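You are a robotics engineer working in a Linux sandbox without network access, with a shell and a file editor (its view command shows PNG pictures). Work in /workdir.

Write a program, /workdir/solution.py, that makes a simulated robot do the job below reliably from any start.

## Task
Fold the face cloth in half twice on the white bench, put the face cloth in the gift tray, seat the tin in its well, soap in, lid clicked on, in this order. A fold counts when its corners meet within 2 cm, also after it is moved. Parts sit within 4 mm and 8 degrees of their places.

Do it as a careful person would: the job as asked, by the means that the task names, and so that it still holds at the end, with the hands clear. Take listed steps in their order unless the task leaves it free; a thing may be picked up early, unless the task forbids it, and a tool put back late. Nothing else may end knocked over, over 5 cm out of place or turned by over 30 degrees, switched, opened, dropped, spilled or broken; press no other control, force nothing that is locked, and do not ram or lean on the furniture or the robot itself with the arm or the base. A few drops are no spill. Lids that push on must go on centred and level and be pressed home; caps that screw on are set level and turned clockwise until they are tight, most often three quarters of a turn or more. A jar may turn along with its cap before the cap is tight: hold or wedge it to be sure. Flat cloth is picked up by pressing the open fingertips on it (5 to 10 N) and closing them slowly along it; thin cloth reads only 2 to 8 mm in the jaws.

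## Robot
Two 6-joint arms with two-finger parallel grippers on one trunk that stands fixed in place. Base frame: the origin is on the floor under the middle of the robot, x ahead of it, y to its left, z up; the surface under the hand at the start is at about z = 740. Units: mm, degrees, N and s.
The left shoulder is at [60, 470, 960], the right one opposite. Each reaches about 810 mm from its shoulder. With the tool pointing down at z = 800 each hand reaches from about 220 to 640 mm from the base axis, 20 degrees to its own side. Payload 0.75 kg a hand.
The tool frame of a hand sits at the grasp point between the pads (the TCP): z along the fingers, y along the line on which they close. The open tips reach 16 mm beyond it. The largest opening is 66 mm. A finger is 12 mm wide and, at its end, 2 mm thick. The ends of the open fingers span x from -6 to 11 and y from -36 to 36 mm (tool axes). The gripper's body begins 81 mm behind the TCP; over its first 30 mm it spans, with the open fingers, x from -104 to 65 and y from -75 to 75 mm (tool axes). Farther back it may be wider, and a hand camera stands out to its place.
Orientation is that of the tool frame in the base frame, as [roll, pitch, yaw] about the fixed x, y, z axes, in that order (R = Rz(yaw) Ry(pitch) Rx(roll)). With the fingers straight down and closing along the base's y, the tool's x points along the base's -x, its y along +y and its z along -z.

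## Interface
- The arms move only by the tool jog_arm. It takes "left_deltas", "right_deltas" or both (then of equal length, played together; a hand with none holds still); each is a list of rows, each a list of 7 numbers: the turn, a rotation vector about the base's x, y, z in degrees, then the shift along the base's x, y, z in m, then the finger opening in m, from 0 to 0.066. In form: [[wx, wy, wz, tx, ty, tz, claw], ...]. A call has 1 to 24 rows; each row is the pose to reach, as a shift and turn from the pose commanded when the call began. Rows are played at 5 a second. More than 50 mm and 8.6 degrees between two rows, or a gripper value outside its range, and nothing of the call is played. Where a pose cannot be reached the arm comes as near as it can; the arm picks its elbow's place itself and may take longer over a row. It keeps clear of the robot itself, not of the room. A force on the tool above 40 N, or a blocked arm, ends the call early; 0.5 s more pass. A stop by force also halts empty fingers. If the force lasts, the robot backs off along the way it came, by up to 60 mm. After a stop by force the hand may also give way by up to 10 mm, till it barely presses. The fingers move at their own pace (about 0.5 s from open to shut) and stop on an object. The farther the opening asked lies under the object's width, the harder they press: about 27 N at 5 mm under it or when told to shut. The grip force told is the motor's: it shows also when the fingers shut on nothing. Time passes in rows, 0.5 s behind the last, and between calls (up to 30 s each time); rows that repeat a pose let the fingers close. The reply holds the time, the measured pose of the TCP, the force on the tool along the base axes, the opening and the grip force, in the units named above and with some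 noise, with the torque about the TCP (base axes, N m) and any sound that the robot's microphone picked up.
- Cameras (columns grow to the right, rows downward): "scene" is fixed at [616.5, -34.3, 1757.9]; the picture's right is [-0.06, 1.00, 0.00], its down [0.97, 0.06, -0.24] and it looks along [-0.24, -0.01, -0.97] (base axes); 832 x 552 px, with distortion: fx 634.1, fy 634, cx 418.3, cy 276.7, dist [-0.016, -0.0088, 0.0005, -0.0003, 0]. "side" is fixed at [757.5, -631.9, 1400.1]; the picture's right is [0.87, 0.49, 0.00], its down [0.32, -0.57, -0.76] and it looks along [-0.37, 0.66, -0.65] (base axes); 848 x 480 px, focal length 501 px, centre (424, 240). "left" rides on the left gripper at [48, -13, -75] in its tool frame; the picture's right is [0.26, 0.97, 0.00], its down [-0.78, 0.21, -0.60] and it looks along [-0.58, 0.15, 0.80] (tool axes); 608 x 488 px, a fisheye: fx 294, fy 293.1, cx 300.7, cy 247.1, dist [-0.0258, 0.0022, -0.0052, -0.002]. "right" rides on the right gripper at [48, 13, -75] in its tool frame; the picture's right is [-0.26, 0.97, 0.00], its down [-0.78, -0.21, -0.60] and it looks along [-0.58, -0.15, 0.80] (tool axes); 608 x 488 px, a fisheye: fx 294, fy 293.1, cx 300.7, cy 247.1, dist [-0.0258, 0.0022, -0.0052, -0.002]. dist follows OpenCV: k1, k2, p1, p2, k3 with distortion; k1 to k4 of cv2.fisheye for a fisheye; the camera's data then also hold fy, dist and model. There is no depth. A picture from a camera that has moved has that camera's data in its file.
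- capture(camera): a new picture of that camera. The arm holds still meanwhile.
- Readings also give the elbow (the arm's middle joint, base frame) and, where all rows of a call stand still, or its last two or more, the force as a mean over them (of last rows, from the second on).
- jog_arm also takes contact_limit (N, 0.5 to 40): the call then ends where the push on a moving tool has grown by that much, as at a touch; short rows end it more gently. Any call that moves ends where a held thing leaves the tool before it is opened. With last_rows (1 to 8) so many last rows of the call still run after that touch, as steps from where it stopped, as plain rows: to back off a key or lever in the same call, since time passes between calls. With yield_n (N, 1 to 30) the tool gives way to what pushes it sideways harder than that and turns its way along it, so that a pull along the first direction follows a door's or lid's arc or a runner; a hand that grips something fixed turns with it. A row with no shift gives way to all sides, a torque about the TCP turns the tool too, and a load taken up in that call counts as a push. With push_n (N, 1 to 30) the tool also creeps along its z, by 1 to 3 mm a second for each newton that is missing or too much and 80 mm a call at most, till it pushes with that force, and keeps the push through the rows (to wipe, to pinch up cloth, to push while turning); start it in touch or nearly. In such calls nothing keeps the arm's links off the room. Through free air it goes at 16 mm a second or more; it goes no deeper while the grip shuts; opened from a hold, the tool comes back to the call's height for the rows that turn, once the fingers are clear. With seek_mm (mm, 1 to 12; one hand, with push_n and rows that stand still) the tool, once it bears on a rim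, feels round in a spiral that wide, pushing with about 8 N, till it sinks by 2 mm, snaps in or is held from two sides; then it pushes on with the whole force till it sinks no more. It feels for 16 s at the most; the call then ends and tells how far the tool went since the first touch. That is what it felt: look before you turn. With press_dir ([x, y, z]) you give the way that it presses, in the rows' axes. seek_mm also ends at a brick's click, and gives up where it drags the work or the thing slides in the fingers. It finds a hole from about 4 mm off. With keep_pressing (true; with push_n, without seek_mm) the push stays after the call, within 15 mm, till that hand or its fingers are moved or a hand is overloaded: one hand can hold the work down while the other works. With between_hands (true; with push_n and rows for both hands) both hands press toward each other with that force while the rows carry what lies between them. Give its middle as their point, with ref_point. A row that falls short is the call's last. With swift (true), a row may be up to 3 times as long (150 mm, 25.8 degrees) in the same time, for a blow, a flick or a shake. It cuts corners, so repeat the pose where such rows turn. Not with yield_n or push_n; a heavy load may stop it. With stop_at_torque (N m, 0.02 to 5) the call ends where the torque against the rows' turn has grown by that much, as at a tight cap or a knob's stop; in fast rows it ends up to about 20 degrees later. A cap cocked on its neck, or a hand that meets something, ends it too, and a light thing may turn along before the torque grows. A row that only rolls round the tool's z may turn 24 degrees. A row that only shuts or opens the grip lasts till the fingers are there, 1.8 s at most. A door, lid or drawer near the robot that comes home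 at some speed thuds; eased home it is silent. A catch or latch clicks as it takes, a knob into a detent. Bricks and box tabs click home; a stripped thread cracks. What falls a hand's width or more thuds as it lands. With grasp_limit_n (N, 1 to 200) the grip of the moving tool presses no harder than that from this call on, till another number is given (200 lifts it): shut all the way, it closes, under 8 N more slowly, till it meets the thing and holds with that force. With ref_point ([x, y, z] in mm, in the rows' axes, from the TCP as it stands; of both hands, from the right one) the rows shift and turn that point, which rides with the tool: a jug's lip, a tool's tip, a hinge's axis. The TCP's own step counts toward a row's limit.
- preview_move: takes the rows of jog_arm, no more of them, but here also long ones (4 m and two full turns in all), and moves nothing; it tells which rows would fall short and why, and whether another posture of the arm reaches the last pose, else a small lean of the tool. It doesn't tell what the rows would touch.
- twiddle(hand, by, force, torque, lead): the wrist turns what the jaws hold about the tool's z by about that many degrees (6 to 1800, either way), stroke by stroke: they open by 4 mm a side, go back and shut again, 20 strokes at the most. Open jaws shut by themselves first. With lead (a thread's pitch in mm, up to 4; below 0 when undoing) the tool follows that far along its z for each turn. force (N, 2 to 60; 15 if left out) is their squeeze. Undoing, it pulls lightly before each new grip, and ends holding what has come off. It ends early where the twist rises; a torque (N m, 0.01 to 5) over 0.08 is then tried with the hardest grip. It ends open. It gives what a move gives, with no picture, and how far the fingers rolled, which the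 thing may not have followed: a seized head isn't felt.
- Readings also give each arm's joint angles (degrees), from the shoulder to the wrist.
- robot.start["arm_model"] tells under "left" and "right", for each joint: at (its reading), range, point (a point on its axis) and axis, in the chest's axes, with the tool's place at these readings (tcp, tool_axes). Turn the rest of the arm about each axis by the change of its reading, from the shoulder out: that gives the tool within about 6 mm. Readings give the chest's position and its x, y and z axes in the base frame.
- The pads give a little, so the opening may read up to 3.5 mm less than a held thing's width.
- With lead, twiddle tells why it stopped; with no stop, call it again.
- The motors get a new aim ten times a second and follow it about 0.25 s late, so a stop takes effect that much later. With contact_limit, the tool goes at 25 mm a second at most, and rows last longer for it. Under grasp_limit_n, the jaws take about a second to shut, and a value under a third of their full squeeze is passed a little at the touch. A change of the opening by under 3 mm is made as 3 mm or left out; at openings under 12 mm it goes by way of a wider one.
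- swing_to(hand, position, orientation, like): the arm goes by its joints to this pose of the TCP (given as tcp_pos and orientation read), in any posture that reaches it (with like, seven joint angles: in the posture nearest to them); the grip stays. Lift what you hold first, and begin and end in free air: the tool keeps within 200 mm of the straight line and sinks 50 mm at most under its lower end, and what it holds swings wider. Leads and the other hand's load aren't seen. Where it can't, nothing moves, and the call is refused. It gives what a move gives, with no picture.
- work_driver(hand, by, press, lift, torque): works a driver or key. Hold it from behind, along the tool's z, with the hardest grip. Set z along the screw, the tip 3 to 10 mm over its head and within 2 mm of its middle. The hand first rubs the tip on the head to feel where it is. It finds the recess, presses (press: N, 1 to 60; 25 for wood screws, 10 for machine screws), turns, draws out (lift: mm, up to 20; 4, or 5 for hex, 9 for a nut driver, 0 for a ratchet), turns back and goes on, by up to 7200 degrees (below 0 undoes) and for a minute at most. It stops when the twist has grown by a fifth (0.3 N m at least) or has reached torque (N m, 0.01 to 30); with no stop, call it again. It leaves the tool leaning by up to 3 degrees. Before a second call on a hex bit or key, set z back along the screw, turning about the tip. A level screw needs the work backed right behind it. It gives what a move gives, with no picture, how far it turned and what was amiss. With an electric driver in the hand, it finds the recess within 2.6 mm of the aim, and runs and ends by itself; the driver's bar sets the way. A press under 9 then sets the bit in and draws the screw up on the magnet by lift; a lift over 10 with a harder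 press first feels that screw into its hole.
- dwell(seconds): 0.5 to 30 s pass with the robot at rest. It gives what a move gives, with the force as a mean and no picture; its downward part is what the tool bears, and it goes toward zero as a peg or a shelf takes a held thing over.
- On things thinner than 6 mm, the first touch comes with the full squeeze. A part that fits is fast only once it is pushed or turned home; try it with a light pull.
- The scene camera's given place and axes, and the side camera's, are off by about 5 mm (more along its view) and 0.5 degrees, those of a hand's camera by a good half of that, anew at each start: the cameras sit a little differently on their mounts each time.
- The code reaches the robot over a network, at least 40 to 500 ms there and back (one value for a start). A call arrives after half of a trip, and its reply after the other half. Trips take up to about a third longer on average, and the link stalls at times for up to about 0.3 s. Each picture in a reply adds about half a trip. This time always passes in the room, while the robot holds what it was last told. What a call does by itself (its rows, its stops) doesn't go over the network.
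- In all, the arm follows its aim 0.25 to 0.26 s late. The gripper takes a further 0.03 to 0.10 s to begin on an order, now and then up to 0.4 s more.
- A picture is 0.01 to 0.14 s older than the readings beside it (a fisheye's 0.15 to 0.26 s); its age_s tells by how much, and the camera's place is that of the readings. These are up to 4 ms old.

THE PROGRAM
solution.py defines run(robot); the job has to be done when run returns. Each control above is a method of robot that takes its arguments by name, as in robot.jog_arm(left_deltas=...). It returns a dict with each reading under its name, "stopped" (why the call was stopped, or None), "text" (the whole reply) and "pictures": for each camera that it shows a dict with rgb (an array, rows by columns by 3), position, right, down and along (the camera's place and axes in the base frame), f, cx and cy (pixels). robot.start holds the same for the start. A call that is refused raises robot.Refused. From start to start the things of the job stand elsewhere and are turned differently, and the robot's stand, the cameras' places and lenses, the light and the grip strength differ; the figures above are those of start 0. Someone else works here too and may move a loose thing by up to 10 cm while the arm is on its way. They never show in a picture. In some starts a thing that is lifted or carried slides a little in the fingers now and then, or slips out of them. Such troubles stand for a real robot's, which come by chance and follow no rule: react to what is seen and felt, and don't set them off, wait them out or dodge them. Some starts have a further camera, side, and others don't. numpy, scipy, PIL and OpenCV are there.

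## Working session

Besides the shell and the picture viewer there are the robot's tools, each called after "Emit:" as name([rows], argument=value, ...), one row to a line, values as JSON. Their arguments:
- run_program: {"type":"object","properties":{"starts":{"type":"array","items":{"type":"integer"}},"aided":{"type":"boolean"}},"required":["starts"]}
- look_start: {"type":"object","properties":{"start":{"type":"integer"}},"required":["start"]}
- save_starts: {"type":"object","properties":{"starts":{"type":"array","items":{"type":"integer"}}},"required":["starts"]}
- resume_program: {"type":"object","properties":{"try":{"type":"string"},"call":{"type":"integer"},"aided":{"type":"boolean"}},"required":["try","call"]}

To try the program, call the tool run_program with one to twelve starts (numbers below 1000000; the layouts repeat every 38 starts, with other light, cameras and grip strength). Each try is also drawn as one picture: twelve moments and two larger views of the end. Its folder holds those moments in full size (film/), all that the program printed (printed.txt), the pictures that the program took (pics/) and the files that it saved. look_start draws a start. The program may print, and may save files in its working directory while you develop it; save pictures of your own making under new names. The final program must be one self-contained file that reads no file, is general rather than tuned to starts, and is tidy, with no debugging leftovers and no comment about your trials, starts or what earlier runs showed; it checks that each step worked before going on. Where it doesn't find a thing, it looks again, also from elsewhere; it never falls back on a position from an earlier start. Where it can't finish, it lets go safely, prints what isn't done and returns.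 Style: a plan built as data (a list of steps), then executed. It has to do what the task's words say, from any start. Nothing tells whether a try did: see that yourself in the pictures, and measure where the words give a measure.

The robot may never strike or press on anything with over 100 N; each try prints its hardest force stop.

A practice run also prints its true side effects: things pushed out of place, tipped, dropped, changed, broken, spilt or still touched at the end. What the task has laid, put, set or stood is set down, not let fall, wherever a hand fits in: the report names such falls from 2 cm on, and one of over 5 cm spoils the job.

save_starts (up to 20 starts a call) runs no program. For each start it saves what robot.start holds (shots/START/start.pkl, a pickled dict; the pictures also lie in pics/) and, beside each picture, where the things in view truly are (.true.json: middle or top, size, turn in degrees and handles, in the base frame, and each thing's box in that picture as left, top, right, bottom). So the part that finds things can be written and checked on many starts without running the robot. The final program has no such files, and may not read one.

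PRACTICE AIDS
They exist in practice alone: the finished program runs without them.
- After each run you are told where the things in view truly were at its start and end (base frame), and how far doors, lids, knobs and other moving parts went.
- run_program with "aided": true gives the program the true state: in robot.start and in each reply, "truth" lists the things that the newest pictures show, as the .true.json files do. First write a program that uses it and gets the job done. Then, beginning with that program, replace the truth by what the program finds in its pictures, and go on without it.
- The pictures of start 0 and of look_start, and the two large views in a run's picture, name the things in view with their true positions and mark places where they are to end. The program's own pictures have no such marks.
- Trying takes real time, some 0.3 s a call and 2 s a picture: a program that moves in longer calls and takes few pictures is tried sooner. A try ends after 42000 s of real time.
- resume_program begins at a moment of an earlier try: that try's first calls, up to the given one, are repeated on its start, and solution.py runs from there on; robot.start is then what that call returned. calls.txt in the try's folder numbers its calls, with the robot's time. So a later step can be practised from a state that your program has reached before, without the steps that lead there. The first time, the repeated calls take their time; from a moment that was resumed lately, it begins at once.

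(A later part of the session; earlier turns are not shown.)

```bash
cd /workdir && cat src/g_fold.py src/d_cloth.py src/y_plan.py
```

```text
# ---------------------------------------------------------------- folding the cloth

CLOTH = 302.0         # side of the square
LAYER = 4.5           # thickness, lying

# A hem is pinched with the outer finger this far outside it. It unrolls forward when it is let go, so the fingers
# stop short of the goal. The inner layers gain length in the second fold, and the upper ones creep forward when the
# cloth is carried, which the shifts aside, the skew and the slack allow for.
Fold = namedtuple("Fold", "layers opening outside roll push short aside height release")
FIRST = Fold(layers=1, opening=40, outside=7, roll=3, push=6, short=35, aside=6, height=14, release=26)
SECOND = Fold(layers=2, opening=50, outside=8, roll=6, push=7, short=35.5, aside=-5, height=22, release=30)
SKEW = {"left": -4.0, "right": 10.0}                                 # how much farther each hand takes the first hem
SLACK = 2.0                                                          # how much nearer together they hold it than they found it
ARC = ((136, 94), (96, 87), (60, 68), (32, 41), (12, 16), (0, 0))   # how far short of its goal and above it a hem travels


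def lies_as(outline, length, breadth):
    """Whether the outline is about that of a rectangle of this size."""
    sides = sorted(cv2.minAreaRect(outline[:, :2].astype(np.float32))[1], reverse=True)
    note("size", sides, area_of(outline) / (length * breadth))
    return np.all(np.abs(np.subtract(sides, (length, breadth)) - 5) < 28) and area_of(outline) > 0.8 * length * breadth


def survey_cloth(job, folds):
    """The outline of the cloth, which has to lie as after so many folds."""
    outline = job.search("cloth", lambda view: cloth_outline(view, (3.0, 6.0, 10.0)[folds]))
    if not lies_as(outline, CLOTH / 2 ** (folds // 2), CLOTH / 2 ** ((folds + 1) // 2)):
        raise Trouble("the cloth does not lie %s" % ("spread out", "folded once", "folded twice")[folds])
    return outline


def check_unmoved(job, outline):
    """Whatever the hands leave in sight of the cloth has to be within its outline."""
    now = cloth_outline(job.rig.look("scene"), outline[0, 2] - BENCH)
    polygon = outline[:, :2].astype(np.float32)
    beyond = [] if now is None else [-cv2.pointPolygonTest(polygon, tuple(point), True) for point in now[::4, :2].tolist()]
    note("unmoved", len(beyond), np.sort(beyond)[-8:])
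    if np.sum(np.greater(beyond, 7)) > 6:
        raise Trouble("the cloth has moved")


def check_hold(job, hands, least_width):
    if any(job.rig.arms[hand].width < least_width for hand in hands):
        raise Trouble("the fingers do not hold all of the cloth")


def edge_point(outline, point, outward):
    """Where the outline ends in that direction, on the line through the point."""
    band = outline[np.abs((outline - point) @ np.cross(UP, outward)) < 6]
    return level(point + outward * np.max((band - point) @ outward), BENCH) if len(band) else level(point, BENCH)


def folding_site(scene, outline):
    """The place of the cloth's far left corner for folding: close to the left shoulder and clear of the other things."""
    near_edge, right_edge = bench_edges(scene, outline)
    things = clutter(scene)
    things = things[(things[:, 0] > near_edge + 20) & (things[:, 1] > outline[:, 1].mean())]
    site = np.array([max(near_edge + 148, 425), max(right_edge + 322, 50), BENCH])
    while site[1] > right_edge + 309 and np.sum(np.all((things - site)[:, :2] < 45, 1)) >= 4:
        site[1] -= 4
    return site


def pinch(job, outline, grips, fold):
    """Lowers the open fingers onto the cloth, presses and closes them along it."""
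    rig = job.rig
    rig.go({hand: [moved(pose, UP * (LAYER * fold.layers + 16))] for hand, pose in grips.items()},
           within=2, opening=fold.opening, hold=1)
    check_unmoved(job, outline)
    for hand, pose in grips.items():
        arm, press = rig.arms[hand], dict(push_n=fold.push, press_dir=[0, 0, -1])
        rig.follow({hand: [moved(arm.pose, UP * (pose[2, 3] + fold.layers - arm.pose[2, 3]))]}, step=6)
        for _ in range(4):
            height = arm.pose[2, 3]
            rig.grip([hand], fold.opening, 3, **press)
            if height - arm.pose[2, 3] < 2 and arm.force[2] > fold.push - 1:
                break
        closing = [[0.0] * 6 + [share * fold.opening / 1000] for share in (1, 0.8, 0.6, 0.4, 0)]
        rig.jog({hand: closing}, grasp_limit_n=200, **press)


def fold_away(job):
    """The first fold: both hands take the near corners, draw the cloth within reach and lay them on the far ones."""
    rig = job.rig
    outline = survey_cloth(job, 0)
    corners, site = corners_of(outline), folding_site(job.scene, outline)
    job.free_spot = site + (-85, -40, 0)
    across = unit(corners[0] - corners[1])
    ahead, grips = np.cross(across, UP), {}
    for hand, corner in zip(HANDS, corners):
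        point = edge_point(outline, corner - SIDE[hand] * across * 20, -ahead) + ahead * (FIRST.opening / 2 - FIRST.outside)
        grips[hand] = reaching(rig.arms[hand], point, azimuth_of(ahead) - 90 * SIDE[hand], 10, SIDE[hand] * FIRST.roll)
    rig.follow({hand: [moved(grips[hand], UP * 110)] for hand in HANDS}, opening=FIRST.opening)
    pinch(job, outline, grips, FIRST)
    span = (rig.left.tips - rig.right.tips) @ across - SLACK
    aside = ((rig.left.tips + rig.right.tips) / 2 - corners[:2].mean(0)) @ across + FIRST.aside
    job.way_down = {hand: [moved(grips[hand], UP * 8)] for hand in HANDS}
    rig.follow({hand: [moved(grips[hand], UP * 45)] for hand in HANDS}, step=15)
    probe(job, "lift1")
    check_hold(job, HANDS, 1.9)

    def hem(middles, azimuth):
        return {hand: [reaching(rig.arms[hand], middle + heading(azimuth + 90 * SIDE[hand]) * span / 2,
                                azimuth - 90 * SIDE[hand], 10) for middle in middles] for hand in HANDS}

    job.way_down = hem([site + (-back - FIRST.short, -CLOTH / 2, height + FIRST.height) for back, height in ARC], 0)
    rig.follow(hem([site + (-169, -CLOTH / 2, 30), site + (-204, -CLOTH / 2, 125)], 0), step=20, hold=1)
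    drawn = cloth_outline(rig.look("scene"))
    if drawn is None:
        raise Trouble("the cloth is out of sight")
    far = dict(zip(HANDS, corners_of(drawn, 0)[:1:-1]))
    across = unit(far["left"] - far["right"])
    ahead = np.cross(across, UP)
    goal = level((far["left"] + far["right"]) / 2, BENCH + FIRST.height) - ahead * FIRST.short + across * aside
    probe(job, "drag", (np.array([far["right"], far["left"]]), site))
    lay_hem(job, hem([goal - ahead * back + UP * height for back, height in ARC], azimuth_of(ahead)), far, ahead)


def lay_hem(job, arcs, far, ahead):
    """Takes the hem along its arcs, follows the far corners where they slide ahead, and lets go."""
    rig, slid = job.rig, dict.fromkeys(HANDS, 0.0)
    shallow = {hand: np.interp(rig.arms[hand].width, [2.65, 2.95], [15, 0]) for hand in HANDS}   # a thin hold unrolls less

    def stations(first):
        return {hand: [moved(pose, ahead * (SKEW[hand] + shallow[hand] + slid[hand])) for pose in arcs[hand][first:]] for hand in HANDS}

    job.way_down = stations(-1)
    rig.go(stations(0), step=20, hold=1)
    for _ in range(4):
        ends = {hand: cloth_end(rig.look(hand), far[hand], ahead, -SIDE[hand] * np.arange(4, 30, 2)) or 0.0 for hand in HANDS}
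        note("ends", ends, shallow)
        if max(ends[hand] - slid[hand] for hand in HANDS) < 4:
            break
        slid = {hand: max(ends[hand], slid[hand]) for hand in HANDS}
        rig.go(stations(-2), step=15, hold=1)
    probe(job, "down1", slid)
    job.way_down = {}
    rig.grip(HANDS, FIRST.release)
    rig.follow({hand: [moved(stations(-1)[hand][0], ahead * 5 + UP * 25), arcs[hand][2]] for hand in HANDS}, step=20)


def fold_across(job):
    """The second fold: the right hand takes the middle of the right edge and lays it on the left one."""
    rig, arm = job.rig, job.rig.right
    outline = survey_cloth(job, 1)
    corners = corners_of(outline)
    probe(job, "fold1", corners)
    across = unit(corners[0] - corners[1])   # along the crease, which unlike the two hems is a single clear line
    ahead = np.cross(across, UP)
    point = edge_point(outline, corners[1] + ahead * CLOTH / 4, -across) + across * (SECOND.opening / 2 - SECOND.outside)
    grip = reaching(arm, point, azimuth_of(ahead), 0, SECOND.roll)
    rig.follow({"right": [moved(grip, UP * 90)], "left": [job.aim("left", corners[3] - across * 10, 220, -15, 25)]},
               opening=SECOND.opening)
    pinch(job, outline, {"right": grip}, SECOND)
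    hems = outline[(outline - corners[1]) @ ahead > CLOTH / 3]
    stagger = np.clip(np.ptp(hems @ across) - CLOTH + 1, 0, 14)   # the top layer hides so much of the goal
    offset = (ahead * ((arm.tips - corners[1]) @ ahead - CLOTH / 2 + SECOND.aside) - across * (SECOND.short + 0.7 * stagger)
              + UP * SECOND.height)
    job.way_down = {"right": [moved(grip, UP * 12)]}
    rig.follow({"right": [moved(grip, UP * 35 + across * 20)]}, step=15)
    probe(job, "lift2")
    check_hold(job, ["right"], 3.8)

    def hem(stations):
        return {"right": [reaching(arm, corner + offset - across * back + UP * height, azimuth_of(ahead))
                          for back, height in stations]}

    corner, rest = level(corners[3], BENCH), ARC[-2:]
    job.way_down = hem(rest)
    rig.follow(hem(((205, 55), (175, 78)) + ARC[:-2]), step=20, hold=1)
    for _ in range(3):
        view = rig.look("left")
        corner = corner + across * (cloth_end(view, corner + UP * 3, across, np.arange(8, 30, 2)) or 0.0)
        corner = corner + ahead * (cloth_end(view, corner + UP * 6, ahead, -np.arange(6, 22, 2)) or 0.0)
        gap = corner + offset - arm.tips
        probe(job, "aim2", (corner, gap))
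        if gap @ across < 4.5 and gap[2] > -15:
            break
        rig.follow(hem(rest), step=15, hold=1)
        rest = ARC[-1:]
    probe(job, "down2")
    job.way_down, job.bottom_corner = {}, corner
    rig.grip(["right"], SECOND.release)
    rig.follow(hem(((-5, 25), (40, 90))), step=20)


def cloth_is_halved(job):
    return survey_cloth(job, 1) is not None


def cloth_is_quartered(job):
    return survey_cloth(job, 2) is not None


# ---------------------------------------------------------------- carrying the cloth
#
# The open corner, where all four layers end, has a frame: it lies at the tip of the lowest layer, with x along the diagonal.

PIN = (54.0, 0.0, 14.5)                         # where the upper fingertip pins the layers
SCOOP_OPENINGS = np.arange(66.0, 23.0, -3.0)
RELEASE_OPENINGS = (0, 13, 13, 16, 16, 19, 22, 25, 28, 31, 34, 37, 42, 48, 54, 60, 66, 66, 66)
GRIP_WIDTH = 10.0                               # of four layers in the jaws
CORNER_IN_TRAY = frame((COMPARTMENT_X - 80, -55, TRAY_FLOOR), turn(UP * 35))

# Stations of the lower fingertip in that frame, with the slope of the fingers. Jaws that land steeper than they were
# filled make up for the creep of the layers.
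LIFTING = ((50, 2, 34, 56), (66, 5, 58, 56), (93, 11, 92, 64), (122, 17, 130, 71), (149, 23, 168, 75), (157, 25, 215, 75))
LANDING = ((171, 7, 215, 80), (163, 6, 168, 80), (134, 5, 130, 80), (101, 3, 92, 80), (72, 2, 58, 80), (53, 1, 34, 80),
           (44.5, 0, 12.3, 80))


def upper_tip(opening):
    return np.add(FINGERTIPS, (0, -opening / 2, 0))


def lower_tip(opening):
    return np.add(FINGERTIPS, (0, opening / 2, 0))


def open_corner(job, outline):
    """The open corner's frame, on the bench or on the floor of the tray, and by how much other layers may overhang it."""
    in_tray = over_tray(job, outline.mean(0))
    corners = corners_of(outline, azimuth_of(job.tray[:3, 1]) + 90 if in_tray else 0)
    inward = azimuth_of(corners[2] + corners[3] - corners[0] - corners[1]) - 135
    outer = frame(level(outer_corner(outline, inward + 180), BENCH + TRAY_FLOOR * in_tray), turn(UP * inward))
    seen = place(inverse(outer), job.bottom_corner)[:2]
    tip = 0.75 * seen + (2.5, 0) if np.linalg.norm(seen) < 25 else np.array([5.0, 4.0])
    return outer @ frame((max(tip[0], 0), 0.6 * tip[1], 0)), max(tip[0], 0)


def scooping(corner, lean):
    """Poses in which the upper fingertip stays on the cloth while the lower one slides in under the corner."""
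    rolls = -np.degrees(np.arcsin(PIN[2] / (SCOOP_OPENINGS + 2)))
    return [corner @ tool_pose(PIN, 90, lean, roll, upper_tip(opening)) for opening, roll in zip(SCOOP_OPENINGS, rolls)]


def releasing(arm, corner):
    """Poses in which the upper fingertip stays on the cloth while the lower one swings out from under the corner."""
    pin, poses = place(arm.pose, upper_tip(arm.width)), []
    for row, opening in enumerate(RELEASE_OPENINGS[1:], 1):
        rotation = turn(corner[:3, 1] * min(3.2 * row, 21)) @ arm.pose[:3, :3]
        poses.append(tilted_into_reach(arm, frame(pin - rotation @ upper_tip(opening), rotation)))
    return poses


def corner_path(arm, corner, stations, lean):
    return [tilted_into_reach(arm, corner @ tool_pose(point, 90, lean, slope - 90, lower_tip(GRIP_WIDTH)))
            for *point, slope in stations]


def clamp_corner(job, outline, corner, overhang, lean):
    """The left hand takes all four layers by their faces, after pushing back those that overhang too far."""
    rig, arm, scoop = job.rig, job.rig.left, scooping(corner, lean)
    inside = nudged(scoop[0], np.r_[UP * 3, corner[:3, 1] * -8], place(scoop[0], lower_tip(OPEN)))
    outside = moved(inside, corner[:3, 0] * -max(PIN[0] + overhang + 8 - OPEN, 0))
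    rig.follow({"left": [tilted_into_reach(arm, moved(outside, UP * 110)), moved(outside, UP * 50)]},
               step=40, opening=SCOOP_OPENINGS[0], grasp_limit_n=200)
    rig.settle("left", moved(outside, UP * 21), within=2, tries=2)
    probe(job, "hover3", None)
    check_unmoved(job, outline)
    rig.follow({"left": [outside, outside, inside, scoop[0]]}, step=5, hold=1)
    for _ in range(4):
        height = arm.pose[2, 3]
        rig.press("left", 4, [arm.opening] * 3)
        if height - arm.pose[2, 3] < 1.5:
            break
    probe(job, "touch3", None)
    rig.trace("left", [moved(pose, UP * (arm.pose[2, 3] - scoop[0][2, 3])) for pose in scoop], SCOOP_OPENINGS)
    probe(job, "under3", None)
    rig.grip(["left"], 0, 3)
    probe(job, "pinch3", None)


def lay_corner(job, corner, lean):
    """Lets the hanging cloth down and draws it out. The jaws open slowly, so that the lowest layer unfolds."""
    rig, arm = job.rig, job.rig.left
    path = corner_path(arm, corner, LANDING, lean)
    job.way_down = {"left": path[-2:-1]}
    rig.follow({"left": path[1:]}, step=15, hold=1)
    for _ in range(4):
        if arm.pose[2, 3] - path[-1][2, 3] > 1.5:
            rig.sink("left", min(arm.pose[2, 3] - path[-1][2, 3], 10))
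    probe(job, "down3", corner)
    job.way_down = {}
    rig.trace("left", releasing(arm, corner), RELEASE_OPENINGS)
    probe(job, "open3", corner)
    rig.follow({"left": [tilted_into_reach(arm, moved(arm.pose, UP * height - corner[:3, 0] * 5)) for height in (25, 100)]}, step=12)
    probe(job, "carried", corner)


def carry_cloth(job):
    """Lifts the folded cloth by its open corner and lays it into the tray's compartment."""
    rig, arm = job.rig, job.rig.left
    outline = survey_cloth(job, 2)
    update_tray(job, job.scene)
    corner, overhang = open_corner(job, outline)
    probe(job, "fold2", corner)
    lean = arm.least_lean(lambda lean: [moved(scooping(corner, lean)[end], UP * 30) for end in (0, -1)])
    note("lean", lean, "overhang", overhang)
    clamp_corner(job, outline, corner, overhang, lean)
    way_up = corner_path(arm, corner, LIFTING, lean)
    job.way_down = {"left": way_up[:1]}
    rig.follow({"left": way_up[1:2]}, step=15, hold=1)
    probe(job, "lift3", corner)
    check_hold(job, ["left"], 6.5)
    job.way_down = {"left": way_up[::-1]}
    rig.follow({"left": way_up[2:]}, step=18, hold=3)
    probe(job, "hang3", corner)
    for _ in range(4):
        corner = job.tray @ CORNER_IN_TRAY
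        above = corner_path(arm, corner, LANDING, lean)[0]
        rig.follow({"left": [arm.raised_to(above[2, 3]), above]}, step=22, hold=2)
        if update_tray(job, rig.look("scene")) < 8:
            return lay_corner(job, corner, lean)
    raise Trouble("the tray does not stay in place")


def cloth_is_in_tray(job):
    outline = survey_cloth(job, 2)
    update_tray(job, job.scene)
    spread = np.abs(place(inverse(job.tray), outline)[:, :2] - (COMPARTMENT_X, 0)).max(0)
    note("in tray", spread)
    return np.all(spread < (DIVIDER_X - COMPARTMENT_X + 3, TRAY_HALF[1] - 3))


# ---------------------------------------------------------------- the cloth and the bench

def cloth_mask(view, points):
    """Which of the points the cloth covers in the view."""
    teal, green = (view.at(image, points) for image in (view.teal, view.green))
    sure = (teal > 0.12) & view.sees(points)
    if sure.sum() < 50:
        return np.zeros_like(sure)
    share = 0.5 if view.fisheye else 0.8
    return ((teal > share * np.median(teal[sure])) | (green > 0.5 * np.median(green[sure]))) & view.sees(points)


def cloth_outline(view, height=3.0):
    """Points round the largest teal patch, anticlockwise and about 1 mm apart, or None."""
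    chart = Chart(BENCH + height, 1.0)
    patch = cv2.morphologyEx(cloth_mask(view, chart.points).astype(np.uint8), cv2.MORPH_OPEN, np.ones((3, 3)))
    contour = max(cv2.findContours(patch, cv2.RETR_EXTERNAL, cv2.CHAIN_APPROX_NONE)[0], key=cv2.contourArea, default=None)
    return chart.world(contour[::-1, 0]) if contour is not None and cv2.contourArea(contour) > 3000 else None


def cloth_end(view, point, outward, lanes):
    """How far beyond the point the cloth ends, on lines that lie these distances to its left. None where that is hidden."""
    along = np.arange(-50.0, 60.0, 0.5)
    points = point + np.cross(UP, outward) * np.asarray(lanes, float)[:, None, None] + outward * along[:, None]
    cloth, bare = cloth_mask(view, points), view.sees(points) & (view.at(view.light, points) > 0.45)
    last = len(along) - 1 - np.argmax(cloth[:, ::-1], 1)
    ends = [along[k] for lane, k in enumerate(last) if k > 4 and cloth[lane, k - 4] and bare[lane, k + 8:k + 32].any()]
    return float(np.median(ends)) if len(ends) >= 3 else None


def outline_edge(outline):
    tangents = unit(np.roll(outline, -4, 0) - np.roll(outline, 4, 0) + 1e-9)
    return Edge(outline[::8], tangents[::8], "green", -1)


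def area_of(outline):
    return cv2.contourArea(outline[:, :2].astype(np.float32))


def corners_of(outline, azimuth=None):
    """The near left, near right, far right and far left corner of an outline that is about square to the azimuth."""
    if azimuth is None:
        azimuth = (cv2.minAreaRect(outline[:, :2].astype(np.float32))[2] + 45) % 90 - 45
    corners = []
    for diagonal in (135, -135, -45, 45):
        index = np.argmax(outline @ heading(azimuth + diagonal))
        sides = [cv2.fitLine(outline[(index + way * np.arange(8, 40)) % len(outline), :2].astype(np.float32),
                             cv2.DIST_HUBER, 0, 0.01, 0.01).ravel() for way in (-1, 1)]
        normals = np.array([[-side[1], side[0]] for side in sides], float)
        crossing = np.linalg.lstsq(normals, [normal @ side[2:] for normal, side in zip(normals, sides)], rcond=None)[0]
        sharp = np.linalg.norm(crossing - outline[index, :2]) < 10
        corners.append(level(crossing, outline[index, 2]) if sharp else outline[index])
    return np.array(corners)


def outer_corner(outline, outward):
    """The right-angled corner that just encloses all layers where the outline points that way."""
    axes = turn(UP * (outward - 45))
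    tip = outline[np.argmax(outline @ heading(outward))]
    return axes @ (outline[np.linalg.norm(outline - tip, axis=1) < 30] @ axes).max(0)


def bench_edges(view, inside):
    """The x of the bench's near edge and the y of its right edge, given points that lie on the bench."""
    chart = Chart(BENCH, 2.0)
    light, seen = view.at(view.light, chart.points), view.sees(chart.points)
    found = []
    for axis in (0, 1):
        places = chart.points[0, :, 0] if axis == 0 else chart.points[:, 0, 1]
        before, after = (np.roll(light, shift, 1 - axis) for shift in (1, -1))
        rise = np.clip(after - before - 0.02, 0, 0.15) * np.roll(seen, 5, 1 - axis) * (np.roll(light, -4, 1 - axis) > 0.6)
        length = rise.sum(axis) / 0.15 * chart.cell * (places < inside[:, axis].min() - 3) * (places > places[5])
        found.append(places[np.argmax(length)] if length.max() > 100 else inside[:, axis].min())
    return found


def clutter(view):
    """Points of the bench plane that are covered by something other than the cloth."""
    chart = Chart(BENCH, 3.0)
    light, yellow, teal = (view.at(image, chart.points) for image in (view.light, view.yellow, view.teal))
    near_cloth = cv2.dilate((teal > 0.1).astype(np.uint8), np.ones((7, 7))) > 0
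    covered = ((light < 0.58) | (yellow > 0.08)) & ~near_cloth & view.sees(chart.points)
    return chart.points[cv2.morphologyEx(covered.astype(np.uint8), cv2.MORPH_OPEN, np.ones((2, 2))) > 0]


# ---------------------------------------------------------------- the plan

Step = namedtuple("Step", "name action check tries")

PLAN = [
    Step("get to know the left arm", calibrate_left, None, 4),
    Step("get to know the right arm", calibrate_right, None, 4),
    Step("fold the cloth once", fold_away, cloth_is_halved, 4),
    Step("fold the cloth a second time", fold_across, cloth_is_quartered, 4),
    Step("lay the cloth in the tray", carry_cloth, cloth_is_in_tray, 4),
    Step("seat the tin in its well", seat_tin, tin_is_seated, 8),
    Step("put the soap in the tin", add_soap, soap_is_in, 8),
    Step("set the lid on the tin", set_lid, lid_is_set, 8),
    Step("click the lid on", click_lid, lid_has_clicked, 5),
]


def attempt(job, step):
    """Does a step once. Returns by how many steps that has brought the job on."""
    done = True
    for function in filter(None, (step.action, step.check)):
        try:
            done = function(job) or function is step.action
        except Trouble as trouble:
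            print("%s: %s" % (step.name, trouble))
            job.let_go_safely()
            if isinstance(trouble, Undone):
                return -1
            done = False
    if not done:
        print("%s: not achieved in this attempt" % step.name)
    return int(done)


def carry_out(job, plan):
    """Works through the plan for as long as each step has tries left. Returns the steps that are not done."""
    tries, index = [step.tries for step in plan], 0
    while index < len(plan) and tries[index]:
        tries[index] -= 1
        index += attempt(job, plan[index])
    return plan[index:]


def run(robot):
    job = Job(robot)
    not_done = carry_out(job, PLAN)
    job.let_go_safely()
    print("Not done: %s." % "; ".join(step.name for step in not_done) if not_done else "All done.")
```

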